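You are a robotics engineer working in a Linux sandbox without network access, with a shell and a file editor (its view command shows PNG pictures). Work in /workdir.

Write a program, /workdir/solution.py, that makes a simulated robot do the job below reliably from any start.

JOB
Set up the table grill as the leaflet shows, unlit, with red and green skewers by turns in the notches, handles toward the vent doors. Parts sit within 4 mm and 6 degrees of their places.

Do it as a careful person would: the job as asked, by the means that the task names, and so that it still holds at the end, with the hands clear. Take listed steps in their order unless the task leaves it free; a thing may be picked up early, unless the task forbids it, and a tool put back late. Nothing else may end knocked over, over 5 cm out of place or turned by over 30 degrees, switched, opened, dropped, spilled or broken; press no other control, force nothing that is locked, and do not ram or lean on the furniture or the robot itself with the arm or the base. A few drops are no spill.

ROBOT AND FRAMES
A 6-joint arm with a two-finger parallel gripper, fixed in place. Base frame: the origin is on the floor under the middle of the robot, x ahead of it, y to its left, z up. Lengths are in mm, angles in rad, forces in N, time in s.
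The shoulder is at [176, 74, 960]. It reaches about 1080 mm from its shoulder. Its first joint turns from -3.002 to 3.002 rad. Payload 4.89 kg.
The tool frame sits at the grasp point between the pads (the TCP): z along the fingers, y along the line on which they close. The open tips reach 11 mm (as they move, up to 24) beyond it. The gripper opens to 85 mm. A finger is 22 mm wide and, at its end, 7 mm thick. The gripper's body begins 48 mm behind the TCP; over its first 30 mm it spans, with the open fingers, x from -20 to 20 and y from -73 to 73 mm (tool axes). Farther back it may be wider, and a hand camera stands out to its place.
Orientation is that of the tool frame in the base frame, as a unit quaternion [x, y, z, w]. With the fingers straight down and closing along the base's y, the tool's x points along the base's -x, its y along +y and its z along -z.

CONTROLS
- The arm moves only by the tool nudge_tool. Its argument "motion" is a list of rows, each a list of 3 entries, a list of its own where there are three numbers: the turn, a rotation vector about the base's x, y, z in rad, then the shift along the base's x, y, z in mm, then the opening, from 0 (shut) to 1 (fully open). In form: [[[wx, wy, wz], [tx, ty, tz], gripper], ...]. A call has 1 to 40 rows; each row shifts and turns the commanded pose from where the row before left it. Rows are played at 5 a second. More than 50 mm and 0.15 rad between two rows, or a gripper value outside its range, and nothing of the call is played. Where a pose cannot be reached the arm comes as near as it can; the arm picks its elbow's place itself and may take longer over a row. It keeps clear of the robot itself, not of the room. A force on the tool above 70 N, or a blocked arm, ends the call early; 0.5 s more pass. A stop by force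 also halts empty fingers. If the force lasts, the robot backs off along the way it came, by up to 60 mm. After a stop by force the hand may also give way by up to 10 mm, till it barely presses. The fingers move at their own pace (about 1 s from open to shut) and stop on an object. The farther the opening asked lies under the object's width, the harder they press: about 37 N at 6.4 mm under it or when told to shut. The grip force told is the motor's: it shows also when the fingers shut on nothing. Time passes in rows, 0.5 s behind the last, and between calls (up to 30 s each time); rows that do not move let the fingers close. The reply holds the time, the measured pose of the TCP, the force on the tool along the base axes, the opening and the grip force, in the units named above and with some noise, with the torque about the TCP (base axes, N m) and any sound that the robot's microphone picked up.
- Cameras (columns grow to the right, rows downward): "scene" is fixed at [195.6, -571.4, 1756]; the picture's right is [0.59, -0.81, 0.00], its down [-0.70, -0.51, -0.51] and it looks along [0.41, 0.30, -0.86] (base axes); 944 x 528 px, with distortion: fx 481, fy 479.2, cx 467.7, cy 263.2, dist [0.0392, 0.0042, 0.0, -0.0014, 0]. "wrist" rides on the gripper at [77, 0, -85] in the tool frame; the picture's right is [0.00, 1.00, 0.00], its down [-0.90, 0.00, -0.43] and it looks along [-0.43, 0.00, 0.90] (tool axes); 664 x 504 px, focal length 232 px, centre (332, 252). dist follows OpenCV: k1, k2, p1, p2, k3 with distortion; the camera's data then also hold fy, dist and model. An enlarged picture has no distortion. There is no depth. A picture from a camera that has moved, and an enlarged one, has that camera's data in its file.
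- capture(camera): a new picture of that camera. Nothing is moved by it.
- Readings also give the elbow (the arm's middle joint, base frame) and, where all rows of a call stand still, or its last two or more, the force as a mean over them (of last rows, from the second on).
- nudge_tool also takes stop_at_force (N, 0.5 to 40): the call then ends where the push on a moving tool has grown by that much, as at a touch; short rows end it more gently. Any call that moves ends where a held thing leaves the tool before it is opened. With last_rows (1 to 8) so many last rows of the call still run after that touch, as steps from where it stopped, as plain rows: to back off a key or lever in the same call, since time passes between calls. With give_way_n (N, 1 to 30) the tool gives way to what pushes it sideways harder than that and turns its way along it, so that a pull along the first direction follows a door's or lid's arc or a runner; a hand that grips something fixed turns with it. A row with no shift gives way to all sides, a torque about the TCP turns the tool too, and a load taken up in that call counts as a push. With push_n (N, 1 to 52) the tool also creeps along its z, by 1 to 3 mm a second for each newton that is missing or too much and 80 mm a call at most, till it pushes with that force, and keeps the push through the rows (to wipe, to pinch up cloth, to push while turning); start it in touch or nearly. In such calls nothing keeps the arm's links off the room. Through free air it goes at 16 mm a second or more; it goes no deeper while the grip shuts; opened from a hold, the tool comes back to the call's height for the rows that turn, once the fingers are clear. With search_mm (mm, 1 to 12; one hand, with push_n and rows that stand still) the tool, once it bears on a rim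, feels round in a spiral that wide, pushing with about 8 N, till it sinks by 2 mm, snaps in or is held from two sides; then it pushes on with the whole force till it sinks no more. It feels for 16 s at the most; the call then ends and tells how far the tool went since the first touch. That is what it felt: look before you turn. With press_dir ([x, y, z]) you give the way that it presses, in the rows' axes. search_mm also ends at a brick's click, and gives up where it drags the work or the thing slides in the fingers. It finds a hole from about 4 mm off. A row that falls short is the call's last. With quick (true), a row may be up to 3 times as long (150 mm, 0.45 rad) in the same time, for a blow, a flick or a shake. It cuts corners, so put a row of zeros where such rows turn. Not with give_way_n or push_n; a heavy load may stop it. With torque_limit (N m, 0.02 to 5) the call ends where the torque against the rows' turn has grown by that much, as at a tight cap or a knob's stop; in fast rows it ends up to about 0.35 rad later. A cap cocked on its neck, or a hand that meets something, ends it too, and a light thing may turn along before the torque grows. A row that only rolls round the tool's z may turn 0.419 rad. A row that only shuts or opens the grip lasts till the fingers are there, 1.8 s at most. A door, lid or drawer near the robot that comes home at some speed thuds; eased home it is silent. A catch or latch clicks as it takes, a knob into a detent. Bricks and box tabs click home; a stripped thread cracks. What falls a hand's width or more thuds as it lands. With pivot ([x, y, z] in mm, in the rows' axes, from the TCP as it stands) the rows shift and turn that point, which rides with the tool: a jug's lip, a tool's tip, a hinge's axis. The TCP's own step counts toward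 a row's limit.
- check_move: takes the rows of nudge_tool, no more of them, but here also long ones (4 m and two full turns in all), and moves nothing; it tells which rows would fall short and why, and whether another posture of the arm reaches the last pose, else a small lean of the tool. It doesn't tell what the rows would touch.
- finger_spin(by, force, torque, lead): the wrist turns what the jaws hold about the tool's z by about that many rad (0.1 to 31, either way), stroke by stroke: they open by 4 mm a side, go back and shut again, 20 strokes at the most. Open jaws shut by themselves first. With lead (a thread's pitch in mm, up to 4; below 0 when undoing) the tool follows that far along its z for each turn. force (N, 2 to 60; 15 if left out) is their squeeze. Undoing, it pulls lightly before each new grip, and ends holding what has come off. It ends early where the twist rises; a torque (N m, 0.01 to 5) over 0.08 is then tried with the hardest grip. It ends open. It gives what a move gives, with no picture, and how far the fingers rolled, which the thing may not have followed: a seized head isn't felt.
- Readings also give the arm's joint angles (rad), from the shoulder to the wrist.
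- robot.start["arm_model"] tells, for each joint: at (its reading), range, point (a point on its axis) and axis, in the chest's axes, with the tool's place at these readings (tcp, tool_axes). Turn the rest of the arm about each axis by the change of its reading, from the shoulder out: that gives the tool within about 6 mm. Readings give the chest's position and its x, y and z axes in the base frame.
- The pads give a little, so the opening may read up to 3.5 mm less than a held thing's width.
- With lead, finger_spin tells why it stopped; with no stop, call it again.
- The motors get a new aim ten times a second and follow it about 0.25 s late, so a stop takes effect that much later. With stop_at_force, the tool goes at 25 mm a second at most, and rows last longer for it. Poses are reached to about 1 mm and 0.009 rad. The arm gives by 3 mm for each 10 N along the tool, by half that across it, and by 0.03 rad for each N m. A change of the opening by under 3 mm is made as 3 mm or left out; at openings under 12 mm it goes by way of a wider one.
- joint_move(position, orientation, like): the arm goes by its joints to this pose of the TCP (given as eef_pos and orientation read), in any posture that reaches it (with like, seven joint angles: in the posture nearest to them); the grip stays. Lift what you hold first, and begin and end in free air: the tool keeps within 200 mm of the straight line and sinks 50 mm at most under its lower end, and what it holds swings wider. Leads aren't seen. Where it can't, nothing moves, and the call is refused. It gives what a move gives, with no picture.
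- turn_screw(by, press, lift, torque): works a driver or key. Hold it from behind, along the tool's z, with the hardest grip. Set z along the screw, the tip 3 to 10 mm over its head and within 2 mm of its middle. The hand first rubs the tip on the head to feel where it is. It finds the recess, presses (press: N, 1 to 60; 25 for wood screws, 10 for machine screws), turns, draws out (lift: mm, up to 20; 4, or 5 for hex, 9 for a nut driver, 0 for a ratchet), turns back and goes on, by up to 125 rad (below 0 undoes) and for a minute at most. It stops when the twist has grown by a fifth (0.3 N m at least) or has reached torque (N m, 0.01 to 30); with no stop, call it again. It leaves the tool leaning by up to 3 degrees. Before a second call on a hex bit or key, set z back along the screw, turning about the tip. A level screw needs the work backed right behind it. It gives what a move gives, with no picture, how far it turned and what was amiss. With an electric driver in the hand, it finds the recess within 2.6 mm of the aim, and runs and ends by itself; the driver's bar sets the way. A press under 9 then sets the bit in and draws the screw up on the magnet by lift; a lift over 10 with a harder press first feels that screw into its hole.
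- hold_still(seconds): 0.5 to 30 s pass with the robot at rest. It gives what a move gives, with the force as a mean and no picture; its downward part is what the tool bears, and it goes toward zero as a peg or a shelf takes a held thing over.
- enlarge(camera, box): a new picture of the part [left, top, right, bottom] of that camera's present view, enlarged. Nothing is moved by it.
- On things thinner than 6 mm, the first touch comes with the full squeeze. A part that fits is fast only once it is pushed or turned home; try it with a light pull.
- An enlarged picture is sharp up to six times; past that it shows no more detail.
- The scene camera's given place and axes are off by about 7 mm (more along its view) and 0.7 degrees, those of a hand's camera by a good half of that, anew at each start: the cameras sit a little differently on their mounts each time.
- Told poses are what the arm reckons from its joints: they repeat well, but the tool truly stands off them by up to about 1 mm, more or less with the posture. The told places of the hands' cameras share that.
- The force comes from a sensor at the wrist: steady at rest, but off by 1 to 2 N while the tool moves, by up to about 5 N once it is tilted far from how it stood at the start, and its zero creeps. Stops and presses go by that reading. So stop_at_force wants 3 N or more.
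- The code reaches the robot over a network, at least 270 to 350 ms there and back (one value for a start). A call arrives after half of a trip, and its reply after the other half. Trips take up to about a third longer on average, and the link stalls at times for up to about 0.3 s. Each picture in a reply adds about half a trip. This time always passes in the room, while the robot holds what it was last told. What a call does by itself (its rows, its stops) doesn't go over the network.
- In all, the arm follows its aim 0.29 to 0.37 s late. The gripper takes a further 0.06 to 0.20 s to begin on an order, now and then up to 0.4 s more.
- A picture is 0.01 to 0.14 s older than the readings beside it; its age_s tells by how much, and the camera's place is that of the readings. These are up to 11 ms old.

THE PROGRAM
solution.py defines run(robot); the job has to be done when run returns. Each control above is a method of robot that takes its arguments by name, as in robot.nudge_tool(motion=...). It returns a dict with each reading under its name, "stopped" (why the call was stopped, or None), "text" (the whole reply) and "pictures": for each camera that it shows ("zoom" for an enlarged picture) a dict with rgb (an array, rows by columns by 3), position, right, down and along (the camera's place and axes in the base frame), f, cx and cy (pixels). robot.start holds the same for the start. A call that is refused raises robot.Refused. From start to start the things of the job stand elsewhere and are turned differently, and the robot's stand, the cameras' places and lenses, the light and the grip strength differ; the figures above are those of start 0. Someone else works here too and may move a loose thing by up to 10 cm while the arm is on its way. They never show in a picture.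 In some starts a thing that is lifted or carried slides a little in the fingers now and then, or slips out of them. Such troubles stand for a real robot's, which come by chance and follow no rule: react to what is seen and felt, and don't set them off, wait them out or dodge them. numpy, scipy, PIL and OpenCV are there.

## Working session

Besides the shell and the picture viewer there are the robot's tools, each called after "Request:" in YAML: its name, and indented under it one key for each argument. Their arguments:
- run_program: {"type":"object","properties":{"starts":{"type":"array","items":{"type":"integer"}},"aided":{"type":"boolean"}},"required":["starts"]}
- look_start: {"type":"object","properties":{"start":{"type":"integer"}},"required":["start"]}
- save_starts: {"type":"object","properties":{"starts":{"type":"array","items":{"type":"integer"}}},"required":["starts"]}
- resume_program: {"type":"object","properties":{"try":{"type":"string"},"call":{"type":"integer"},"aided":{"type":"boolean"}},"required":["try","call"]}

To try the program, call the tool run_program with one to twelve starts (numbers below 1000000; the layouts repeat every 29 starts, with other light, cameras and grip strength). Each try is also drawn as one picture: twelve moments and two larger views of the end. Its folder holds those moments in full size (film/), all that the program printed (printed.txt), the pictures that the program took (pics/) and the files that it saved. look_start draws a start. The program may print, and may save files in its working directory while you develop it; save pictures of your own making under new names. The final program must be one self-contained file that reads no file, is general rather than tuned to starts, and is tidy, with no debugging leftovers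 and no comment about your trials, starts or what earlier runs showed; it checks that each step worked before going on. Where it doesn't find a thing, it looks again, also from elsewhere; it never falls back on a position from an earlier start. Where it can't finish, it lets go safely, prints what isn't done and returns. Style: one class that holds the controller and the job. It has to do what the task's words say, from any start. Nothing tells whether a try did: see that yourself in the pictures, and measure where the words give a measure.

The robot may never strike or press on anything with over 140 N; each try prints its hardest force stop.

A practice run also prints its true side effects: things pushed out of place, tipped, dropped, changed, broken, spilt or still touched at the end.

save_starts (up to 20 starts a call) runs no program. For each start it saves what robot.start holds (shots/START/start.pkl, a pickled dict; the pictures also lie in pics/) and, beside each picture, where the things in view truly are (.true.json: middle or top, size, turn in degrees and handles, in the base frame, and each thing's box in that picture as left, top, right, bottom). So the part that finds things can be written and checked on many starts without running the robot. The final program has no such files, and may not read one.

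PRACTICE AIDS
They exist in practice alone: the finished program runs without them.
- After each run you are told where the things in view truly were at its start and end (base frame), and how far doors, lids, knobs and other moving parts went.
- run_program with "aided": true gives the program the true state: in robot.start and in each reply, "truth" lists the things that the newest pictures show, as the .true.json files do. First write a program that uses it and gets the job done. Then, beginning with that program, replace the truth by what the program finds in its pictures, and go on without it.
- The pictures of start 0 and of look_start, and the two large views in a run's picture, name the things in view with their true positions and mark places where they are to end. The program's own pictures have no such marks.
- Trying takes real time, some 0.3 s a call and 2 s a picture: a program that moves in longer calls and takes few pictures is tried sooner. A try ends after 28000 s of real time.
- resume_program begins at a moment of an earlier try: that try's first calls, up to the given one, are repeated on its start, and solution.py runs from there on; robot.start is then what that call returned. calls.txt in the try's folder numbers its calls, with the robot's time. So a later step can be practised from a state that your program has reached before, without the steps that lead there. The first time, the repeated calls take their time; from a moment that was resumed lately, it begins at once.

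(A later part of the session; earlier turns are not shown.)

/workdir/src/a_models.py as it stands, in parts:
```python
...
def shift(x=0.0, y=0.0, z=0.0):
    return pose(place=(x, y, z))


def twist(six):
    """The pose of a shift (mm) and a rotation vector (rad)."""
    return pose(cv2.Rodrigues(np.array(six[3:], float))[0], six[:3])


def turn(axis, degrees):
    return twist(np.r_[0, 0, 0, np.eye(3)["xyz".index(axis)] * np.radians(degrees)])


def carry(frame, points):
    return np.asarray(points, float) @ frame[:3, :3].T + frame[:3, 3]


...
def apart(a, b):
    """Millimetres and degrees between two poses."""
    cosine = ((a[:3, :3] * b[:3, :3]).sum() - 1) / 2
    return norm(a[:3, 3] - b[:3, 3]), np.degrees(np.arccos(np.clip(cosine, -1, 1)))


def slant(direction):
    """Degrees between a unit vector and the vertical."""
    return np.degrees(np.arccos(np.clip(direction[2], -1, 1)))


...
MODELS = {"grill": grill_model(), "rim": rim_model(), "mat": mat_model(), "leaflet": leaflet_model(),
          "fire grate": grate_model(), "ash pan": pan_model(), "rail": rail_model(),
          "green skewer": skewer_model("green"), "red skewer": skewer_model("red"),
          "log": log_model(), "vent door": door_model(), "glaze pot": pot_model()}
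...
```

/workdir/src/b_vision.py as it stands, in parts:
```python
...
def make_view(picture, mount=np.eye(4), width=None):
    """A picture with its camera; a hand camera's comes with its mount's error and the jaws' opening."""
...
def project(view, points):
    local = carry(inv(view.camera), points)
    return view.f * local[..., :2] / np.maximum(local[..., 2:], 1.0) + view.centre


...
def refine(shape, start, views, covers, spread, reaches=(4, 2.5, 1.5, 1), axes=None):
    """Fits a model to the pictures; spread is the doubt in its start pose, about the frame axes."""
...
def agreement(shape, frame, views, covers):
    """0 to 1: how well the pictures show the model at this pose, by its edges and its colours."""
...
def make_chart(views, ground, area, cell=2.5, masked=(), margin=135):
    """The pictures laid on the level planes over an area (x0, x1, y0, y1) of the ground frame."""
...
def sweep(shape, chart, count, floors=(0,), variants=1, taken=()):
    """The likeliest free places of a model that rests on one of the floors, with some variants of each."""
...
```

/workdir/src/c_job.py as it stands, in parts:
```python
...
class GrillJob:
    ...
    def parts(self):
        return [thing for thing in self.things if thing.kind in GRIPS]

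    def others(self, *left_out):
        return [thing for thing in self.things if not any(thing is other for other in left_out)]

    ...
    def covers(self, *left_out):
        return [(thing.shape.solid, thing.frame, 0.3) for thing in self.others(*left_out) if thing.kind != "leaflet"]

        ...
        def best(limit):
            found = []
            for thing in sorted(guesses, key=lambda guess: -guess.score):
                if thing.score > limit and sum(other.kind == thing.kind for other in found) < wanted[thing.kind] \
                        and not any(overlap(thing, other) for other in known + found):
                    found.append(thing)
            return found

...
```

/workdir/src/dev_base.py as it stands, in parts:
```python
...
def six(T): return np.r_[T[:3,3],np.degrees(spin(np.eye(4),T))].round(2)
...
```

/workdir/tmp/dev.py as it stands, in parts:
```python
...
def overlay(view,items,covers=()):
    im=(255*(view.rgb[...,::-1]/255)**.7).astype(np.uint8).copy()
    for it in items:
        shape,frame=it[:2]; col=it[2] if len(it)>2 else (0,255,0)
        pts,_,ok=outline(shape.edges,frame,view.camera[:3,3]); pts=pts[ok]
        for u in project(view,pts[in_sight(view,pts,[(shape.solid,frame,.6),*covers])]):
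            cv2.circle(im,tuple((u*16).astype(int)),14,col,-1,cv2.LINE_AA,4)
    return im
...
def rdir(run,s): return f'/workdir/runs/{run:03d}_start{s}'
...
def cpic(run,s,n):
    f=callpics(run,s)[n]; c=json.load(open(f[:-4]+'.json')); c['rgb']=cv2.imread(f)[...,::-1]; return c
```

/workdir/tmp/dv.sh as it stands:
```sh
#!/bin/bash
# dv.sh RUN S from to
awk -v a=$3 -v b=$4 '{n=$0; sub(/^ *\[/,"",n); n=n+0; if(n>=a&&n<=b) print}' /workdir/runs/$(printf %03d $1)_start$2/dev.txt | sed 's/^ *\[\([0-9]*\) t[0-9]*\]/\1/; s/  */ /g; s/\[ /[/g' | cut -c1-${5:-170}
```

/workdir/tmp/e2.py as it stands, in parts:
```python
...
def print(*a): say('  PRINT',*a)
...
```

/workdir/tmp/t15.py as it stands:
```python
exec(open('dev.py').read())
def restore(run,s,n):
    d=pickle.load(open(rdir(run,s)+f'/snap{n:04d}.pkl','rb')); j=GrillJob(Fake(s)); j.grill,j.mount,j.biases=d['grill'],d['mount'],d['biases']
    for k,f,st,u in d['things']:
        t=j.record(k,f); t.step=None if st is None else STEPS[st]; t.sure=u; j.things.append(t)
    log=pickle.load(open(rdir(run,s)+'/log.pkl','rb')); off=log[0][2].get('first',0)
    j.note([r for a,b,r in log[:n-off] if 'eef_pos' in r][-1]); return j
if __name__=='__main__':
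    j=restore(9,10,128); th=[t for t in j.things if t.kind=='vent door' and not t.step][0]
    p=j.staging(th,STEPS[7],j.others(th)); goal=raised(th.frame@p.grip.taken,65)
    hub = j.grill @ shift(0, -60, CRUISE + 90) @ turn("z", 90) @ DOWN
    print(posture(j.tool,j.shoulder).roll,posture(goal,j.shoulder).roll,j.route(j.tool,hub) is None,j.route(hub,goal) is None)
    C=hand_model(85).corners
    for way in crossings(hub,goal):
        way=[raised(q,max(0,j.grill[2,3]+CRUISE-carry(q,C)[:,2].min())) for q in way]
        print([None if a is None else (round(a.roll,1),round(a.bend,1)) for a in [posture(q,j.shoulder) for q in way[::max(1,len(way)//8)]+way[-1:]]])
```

View /workdir/tmp/m.png

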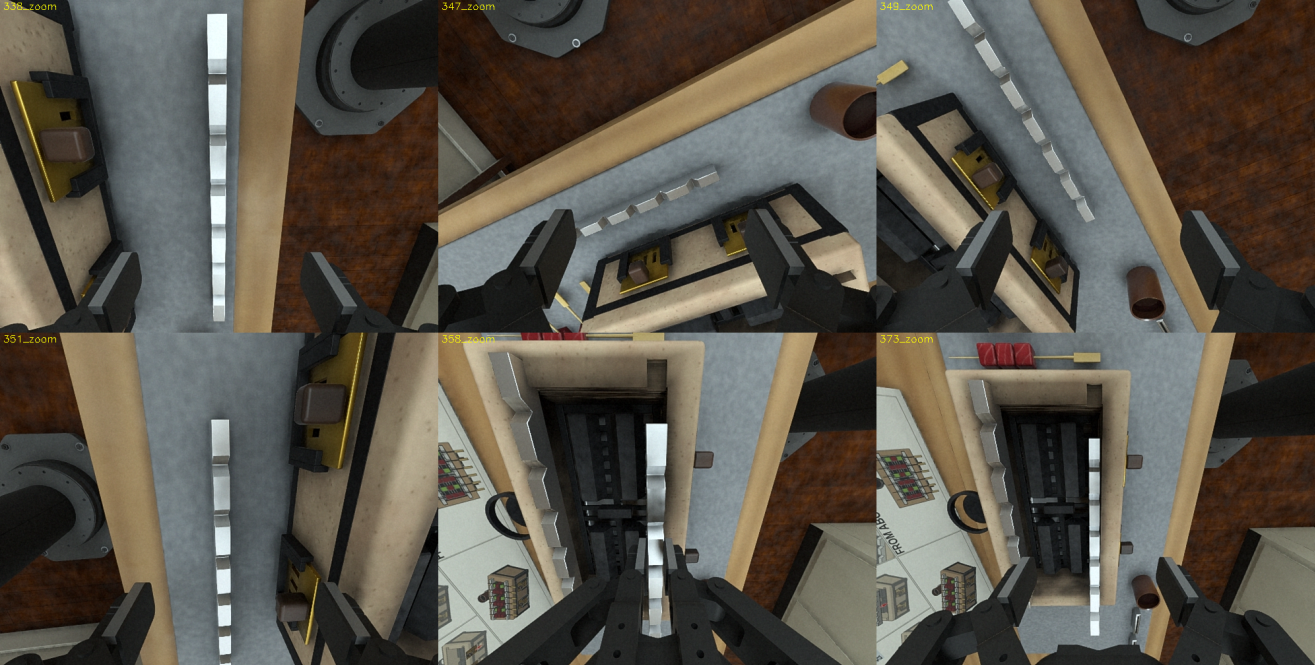

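```bash
cd /workdir/tmp && cat > t21.py <<'E'
exec(open('t15.py').read().split("if __name__")[0])
ims=[]
for s,snap,ns,f6 in ((8,183,(185,187,193,202,204),[-391.75,-208.58,-3.37,44.18,52.13,111.06]),(9,185,(187,189,195,204,206),[-352.12,-188.7,0.58,37.18,62.24,108.1])):
    sn=max(int(f[-8:-4]) for f in glob.glob(rdir(18,s)+'/snap*.pkl') if int(f[-8:-4])<=snap); j=restore(18,s,sn); sh=MODELS['vent door']
    F=j.grill@twist(np.r_[f6[:3],np.radians(f6[3:])]); cov=[(t.shape.solid,t.frame,.3) for t in j.things if t.kind=='mat']
    print(s,carry(inv(j.grill)@F,sh.corners).round(0).tolist())
    row=[]
    for n in ns:
        try: v=make_view(cpic(18,s,n),j.mount,85)
        except KeyError: print('no',n); continue
        c=np.clip(project(v,carry(F,sh.middle)).astype(int),(170,170),(494,334))
        row.append(cv2.resize(overlay(v,[(sh,F)],cov)[c[1]-170:c[1]+170,c[0]-170:c[0]+170],(300,300),interpolation=cv2.INTER_AREA))
    ims.append(np.hstack(row+[np.zeros((300,300,3),np.uint8)]*(5-len(row))))
cv2.imwrite('m.png',np.vstack(ims))
E
OMP_NUM_THREADS=1 python3 t21.py; ./dv.sh 18 9 180 194;
```

```text
8 [[-378.0, -232.0, -9.0], [-336.0, -216.0, 20.0], [-380.0, -234.0, -7.0], [-337.0, -217.0, 23.0], [-404.0, -184.0, 0.0], [-362.0, -167.0, 30.0], [-405.0, -185.0, 3.0], [-363.0, -168.0, 32.0], [-348.0, -195.0, -1.0], [-338.0, -192.0, 6.0], [-356.0, -203.0, 16.0], [-347.0, -199.0, 22.0], [-355.0, -181.0, 2.0], [-346.0, -178.0, 9.0], [-364.0, -189.0, 19.0], [-354.0, -185.0, 25.0]]
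9 [[-337.0, -212.0, -1.0], [-296.0, -189.0, 25.0], [-338.0, -213.0, 1.0], [-298.0, -190.0, 28.0], [-366.0, -164.0, -0.0], [-325.0, -141.0, 26.0], [-367.0, -165.0, 3.0], [-326.0, -142.0, 29.0], [-309.0, -173.0, 1.0], [-300.0, -167.0, 7.0], [-317.0, -178.0, 19.0], [-308.0, -173.0, 25.0], [-317.0, -159.0, 1.0], [-308.0, -153.0, 8.0], [-326.0, -164.0, 19.0], [-316.0, -159.0, 25.0]]
181 locate [59.19 -19.9 67.43 0.59 0.07 -0.28] 0.62
181 seated log 2 True 0.63 [1.06 0.38 -0.92 0.45 -0.11 -0.27]
185 seated log 2 True 0.54 [1.66 2.13 1.57 0.5 -0.35 0.25]
185 seated log 2 True 0.5 [-0.93 0.14 1.62 -0.3 0.72 1.83]
185 seated log 2 True 0.59 [1.99 0.33 2. 0.92 -0.6 0.22]
185 seated log 2 True 0.47 [1.23 0.16 -0.09 0.62 0.25 -0.32]
185 INSTALL vent door [-60. -80.2]
189 locate [-351.94 -188.09 0.88 37.06 62.59 107.82] 0.8
193 locate [-470.11 -149.55 -7.01 48.99 18.22 39.25] 0.8
193 plan c19.0 w56 lean 29/28 roll -1.4/0.0 in 1.6 out 5.0@66 lift 0 at [-351.94 -188.09 0.88]
```

View /workdir/tmp/m.png

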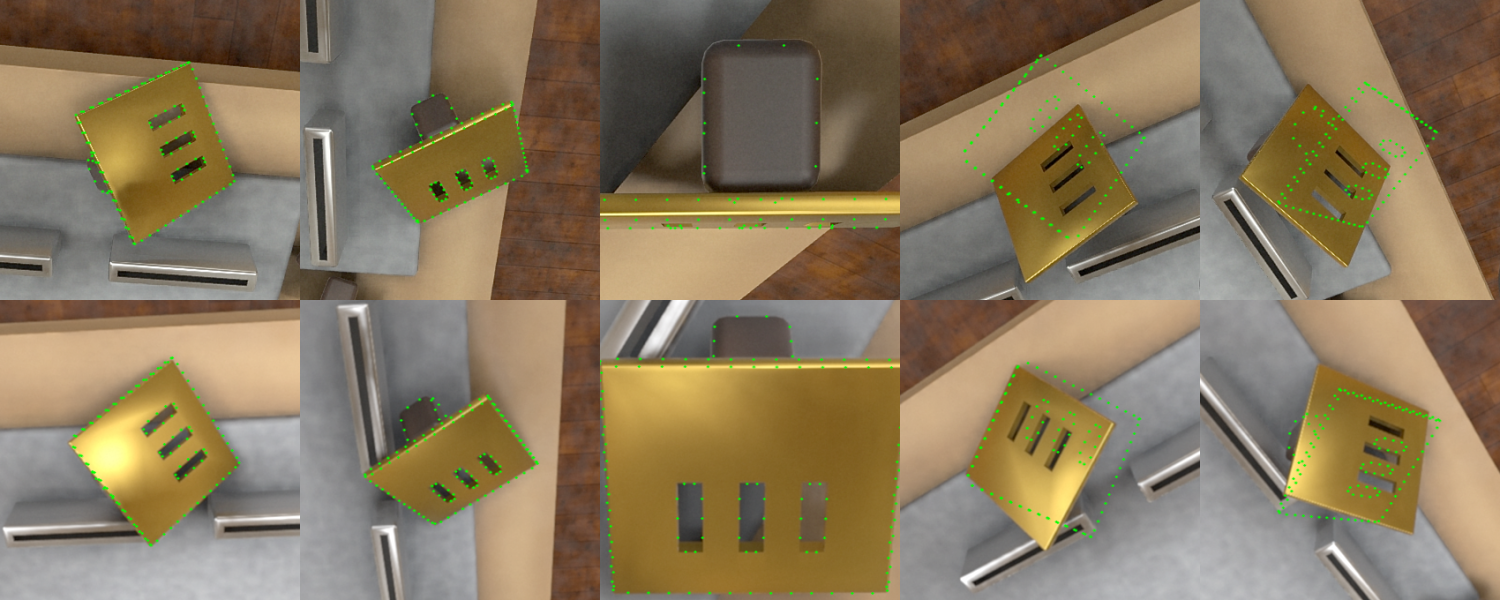

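```bash
cd /workdir/tmp && ./dv.sh 18 8 204 445 150 | grep -v "INSTALL\|stock\|regard\|grill 0\|lower" | head -50; cat > t22.py <<'E'
exec(open('t15.py').read().split("if __name__")[0])
sh=MODELS['vent door']; ims=[]
for s,snap,ns,f6 in ((8,199,(202,204),[-391.75,-208.58,-3.37,44.18,52.13,111.06]),(9,201,(204,206),[-352.12,-188.7,0.58,37.18,62.24,108.1])):
    j=restore(18,s,snap); F=j.grill@twist(np.r_[f6[:3],np.radians(f6[3:])])
    th=min((t for t in j.things if t.kind=='vent door'),key=lambda t:apart(t.frame,F)[0]); j.things=j.others(th); cov=j.covers()
    views=[make_view(cpic(18,s,n),j.mount,85) for n in ns]
    x,y,_=carry(inv(j.grill)@F,sh.middle); chart=make_chart(views,j.grill,(x-40,x+40,y-40,y+40),2.0)
    gs=sweep(sh,chart,2,(0,-8),8,j.parts())
    for g in gs[:8]:
        f=refine(sh,g.frame,views,cov,(4,4,4,8,8,6)); print(s,round(float(g.score),2),six(inv(j.grill)@g.frame).round(),six(inv(j.grill)@f).round(),round(agreement(sh,f,views,cov),2))
    rng=np.random.default_rng(0); best=[]
    for k in range(300):
        r=sh.rests[rng.integers(5)]; r=shift(*-carry(r,sh.middle)[:2])@r
        st=j.grill@shift(x+rng.normal(0,14),y+rng.normal(0,14),0)@turn('z',rng.uniform(0,360))@r
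        f=refine(sh,st,views,cov,(8,8,8,15,15,15),(12,8,5,3,2,1.5,1)); best.append((agreement(sh,f,views,cov),f))
    best.sort(key=lambda p:-p[0]); print([round(b[0],2) for b in best[:10]]); f=best[0][1]; print(six(inv(j.grill)@f),'tilt',slant(f[:3,1]),'xtilt',90-slant(f[:3,0]),carry(inv(j.grill)@f,sh.corners)[:,2].round())
    ims+=[cv2.resize(overlay(v,[(sh,f)],cov),None,fx=.55,fy=.55,interpolation=cv2.INTER_AREA) for v in views]
cv2.imwrite('m.png',np.hstack(ims))
E
OMP_NUM_THREADS=1 python3 t22.py
```

```text
204 locate [-360.24 -178.34 -4.73 9.11 -2.78 -166.01] 0.33
204 SETBACK the vent door isn't where it was
220 search_grill []
226 search_grill []
230 locate [-497.59 -131.89 -6.43 52.93 38.11 64.9 ] 0.81
230 plan c2.7 w56 lean 46/65 roll -0.5/0.0 in 5.4 out 5.0@66 lift 0 at [-497.59 -131.89 -6.43]
232 approach 0.42 [-0.5 -0.28 0.36 0.24 0.13 0.06]
237 picked width 56.0 cmd 0.0 N 26.4
261 search_grill []
267 search_grill []
271 locate [326.72 -142.58 2.86 -88.71 23.03 -24.01] 0.84
271 plan c2.0 w16 lean 56/36 roll 0.0/0.2 in 7.0 out 5.0@26 lift 0 at [326.72 -142.58 2.86]
273 approach 0.76 [0.09 2.32 0.45 1.12 -0.12 0.08]
278 picked width 16.0 cmd 0.0 N 26.6
309 seated vent door 1 True 0.7 [0.19 0.53 0.65 1.5 0.01 -0.18]
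325 search_grill []
331 search_grill []
331 SETBACK found no vent door
347 search_grill []
353 search_grill [(array([143.47, 33.57, 56.85, -9.28, -9.41, 89.82]), np.float64(0.6))]
357 locate [133.36 49.44 52.7 3.57 -4.57 86.68] 0.24
357 SETBACK the vent door isn't where it was
371 locate [-361.66 -176.55 -8.47 9.56 -6.01 -164.56] 0.26
371 SETBACK the vent door isn't where it was
387 search_grill []
393 search_grill [(array([144.31, 33.92, 56.92, -9.51, -10.26, 89.9 ]), np.float64(0.53))]
397 locate [131.51 49.43 54.64 0.44 1.07 -94.6 ] 0.34
397 SETBACK the vent door isn't where it was
411 locate [-395.3 -181.1 -4.52 -76.52 56.52 -56.52] 0.37
411 SETBACK found no way to take the vent door
415 locate [-395.08 -180.92 -5.92 -75.17 55.73 -56.86] 0.38
415 SETBACK found no way to take the vent door
419 locate [-360.94 -180.1 -5.18 10.91 -7.09 -169.05] 0.28
419 SETBACK the vent door isn't where it was
435 search_grill []
441 search_grill []
441 SETBACK found no vent door
8 0.68 [-367. -174.   -8.    0.   -0. -162.] [-365. -179.   -5.    2.   -4. -163.] 0.27
8 0.61 [-367. -175.   -8.   -0.   -0.   17.] [-360. -180.   -6.   -5.   -6.   14.] 0.25
8 0.6 [-367. -180.    0.    0.   -0. -162.] [-370. -182.   -2.   -7.   -2. -159.] 0.3
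8 0.54 [-365. -179.    0.   -0.   -0.   17.] [-360. -179.   -2.   -1.   -6.   14.] 0.23
8 0.45 [-366. -173.   -8.    0.   -0. -151.] [-360. -177.   -7.    9.   -3. -162.] 0.3
8 0.43 [-368. -167.   -8.    0.   -0. -179.] [-370. -164.  -10.    2.   -2.  175.] 0.12
8 0.42 [-386. -180.   -7.   44.   54.   90.] [-390. -179.   -7.   57.   52.  101.] 0.28
8 0.42 [-366. -179.    0.    0.   -0. -151.] [-362. -179.    1.    7.    2. -158.] 0.22
[np.float64(0.42), np.float64(0.41), np.float64(0.41), np.float64(0.41), np.float64(0.4), np.float64(0.3), np.float64(0.3), np.float64(0.29), np.float64(0.29), np.float64(0.29)]
[-359.98 -198.99   -6.69   10.97  -44.79 -159.56] tilt 58.23435976532153 xtilt -3.4492825376488554 [-6. 40. -4. 42. -9. 37. -8. 38. 16. 27. 27. 37. 15. 26. 26. 36.]
9 0.55 [-332. -168.   -8.   -0.    0. -145.] [-332. -169.  -13.    6.   -1. -145.] 0.19
9 0.55 [-337. -172.   -8.    0.    0.   34.] [-336. -172.   -9.   -1.   -1.   35.] 0.19
9 0.52 [-332. -169.   -8.    0.    0.   40.] [-334. -170.  -12.   -1.    1.   37.] 0.13
9 0.5 [-347. -194.   17.   56.  106.   84.] [-350. -192.   13.   56.  101.   91.] 0.25
9 0.49 [-348. -193.   13.   49.   94.   94.] [-350. -189.    4.   56.   85.  101.] 0.31
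9 0.49 [-341. -201.   25.   41.  118.   94.] [-339. -200.   24.   51.  129.   91.] 0.23
9 0.49 [-349. -196.   25.   56.  106.   84.] [-349. -195.   19.   55.  107.   89.] 0.23
9 0.48 [-314. -199.   -7.   20.  -65. -133.] [-312. -197.   -1.   33.  -53. -146.] 0.38
[np.float64(0.83), np.float64(0.82), np.float64(0.6), np.float64(0.49), np.float64(0.46), np.float64(0.43), np.float64(0.39), np.float64(0.38), np.float64(0.38), np.float64(0.38)]
[-346.95 -196.26   13.65   90.55   64.75  131.68] tilt 50.193597690301594 xtilt 48.51693280685061 [-8.  1. -6.  3. 34. 43. 36. 45.  1.  3. 13. 16. 13. 15. 25. 28.]
```

View /workdir/tmp/m.png

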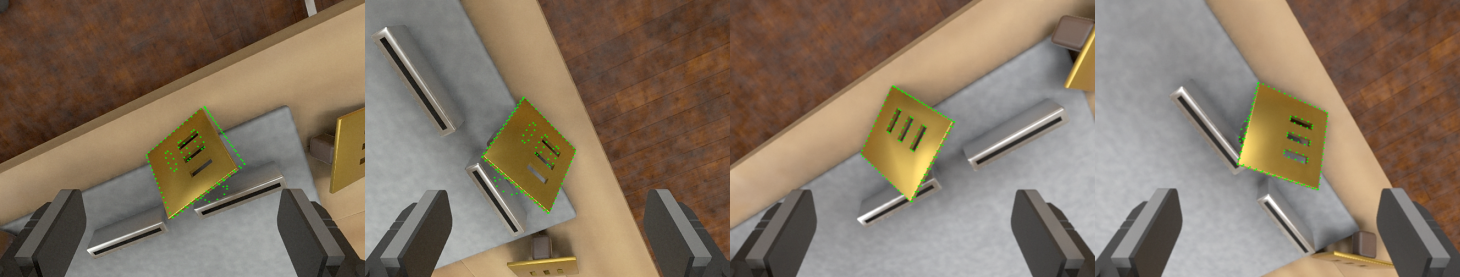

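```bash
cd /workdir/tmp && ./dv.sh 18 30 315 420 150 | grep -v "grill 0" | head -50
```

```text
316 picked width 45.2 cmd 0.0 N 33.6
318 regard 0.7 slide [0.33 -0.02 0.82 -0.11 -0.07 -0.01]
321 regard 0.7 slide [0.08 0.02 -0.08 -0.04 0.03 0. ]
329 lower True 24.5 went [0.3 -0. -6.9] F [-0.3, -0.7, -0.2] thing [0.61 108.12 81.37 0.29 0.05 -120.26]
331 regard 0.68 slide [0.03 0.02 0.02 -0.03 0.04 0. ]
334 regard 0.7 slide [-0.12 -0.02 0.12 -0.03 -0.08 -0. ]
342 lower True 25.7 went [0.1 0.5 -8.9] F [0.6, 0.0, -1.4] thing [-0.2 107.92 80.33 -0.01 -0.04 -120.15]
344 regard 0.69 slide [0.12 -0. -0.13 0.07 0.08 0.01]
347 regard 0.69 slide [0.03 0. -0.08 -0.02 -0.09 -0. ]
355 lower True 24.7 went [-0.2 -0.1 -6.6] F [-0.5, 1.2, 0.1] thing [0.98 108.47 81.98 -0.08 0. -120.04]
357 regard 0.69 slide [-0.12 0.01 0.15 0.03 -0.04 -0. ]
360 regard 0.69 slide [0.09 -0.01 -0.08 -0.02 0.14 -0. ]
368 lower True 25.4 went [-0.3 -0.1 -8.4] F [0.2, 0.1, -1.7] thing [0.99 107.27 80.83 -0.07 -0.29 -120.15]
370 regard 0.69 slide [-0.03 0.01 0.04 0.03 -0.08 -0. ]
373 regard 0.7 slide [-0.06 -0.01 0.04 0.01 -0.06 -0. ]
381 lower True 24.7 went [-0.5 0.3 -7.5] F [0.2, -0.4, -1.4] thing [-0.57 107.22 81. 0.37 -0.19 -120.15]
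382 SETBACK the glaze pot doesn't go in
382 INSTALL glaze pot [0. 107.4]
384 regard 0.59 slide [0.02 -0.01 -0.12 0.08 -0.09 0. ]
386 lower False 25 went [-0.1 -0.1 -25.6] F [0.4, 0.0, -0.9] thing [-202.27 -183.55 0.32 0.01 -0.03 -89.43]
394 locate [-202.43 -183.13 -0. 0. 0. -87.75] 0.75
394 plan c1.8 w46 lean 0/0 roll -0.2/-0.0 in 7.0 out 5.0@56 lift 0 at [-202.43 -183.13 -0. ]
396 approach 0.71 [0.46 0.04 0.58 0.11 -0.22 -1.23]
401 picked width 45.2 cmd 0.0 N 33.4
403 regard 0.69 slide [-0.13 -0.03 0.73 -0.16 -0.16 -0.02]
406 regard 0.69 slide [-0.1 0.01 0.08 -0.05 -0.09 0. ]
414 lower False 24.9 went [-0.4 -0.1 -22.9] F [-0.3, 0.5, 2.5] thing [0.05 107.58 66.02 -0.13 0.27 -119.9 ]
419 seated glaze pot 1 True 0.66 [-0.39 0.49 0.06 0.01 0.01 -2.81]
419 INSTALL red skewer [-95. 0.]
419 plan c2.0 w9 lean 0/0 roll -0.4/0.1 in 5.6 out 5.0@19 lift 0 at [222.76 58.41 10. ]
```

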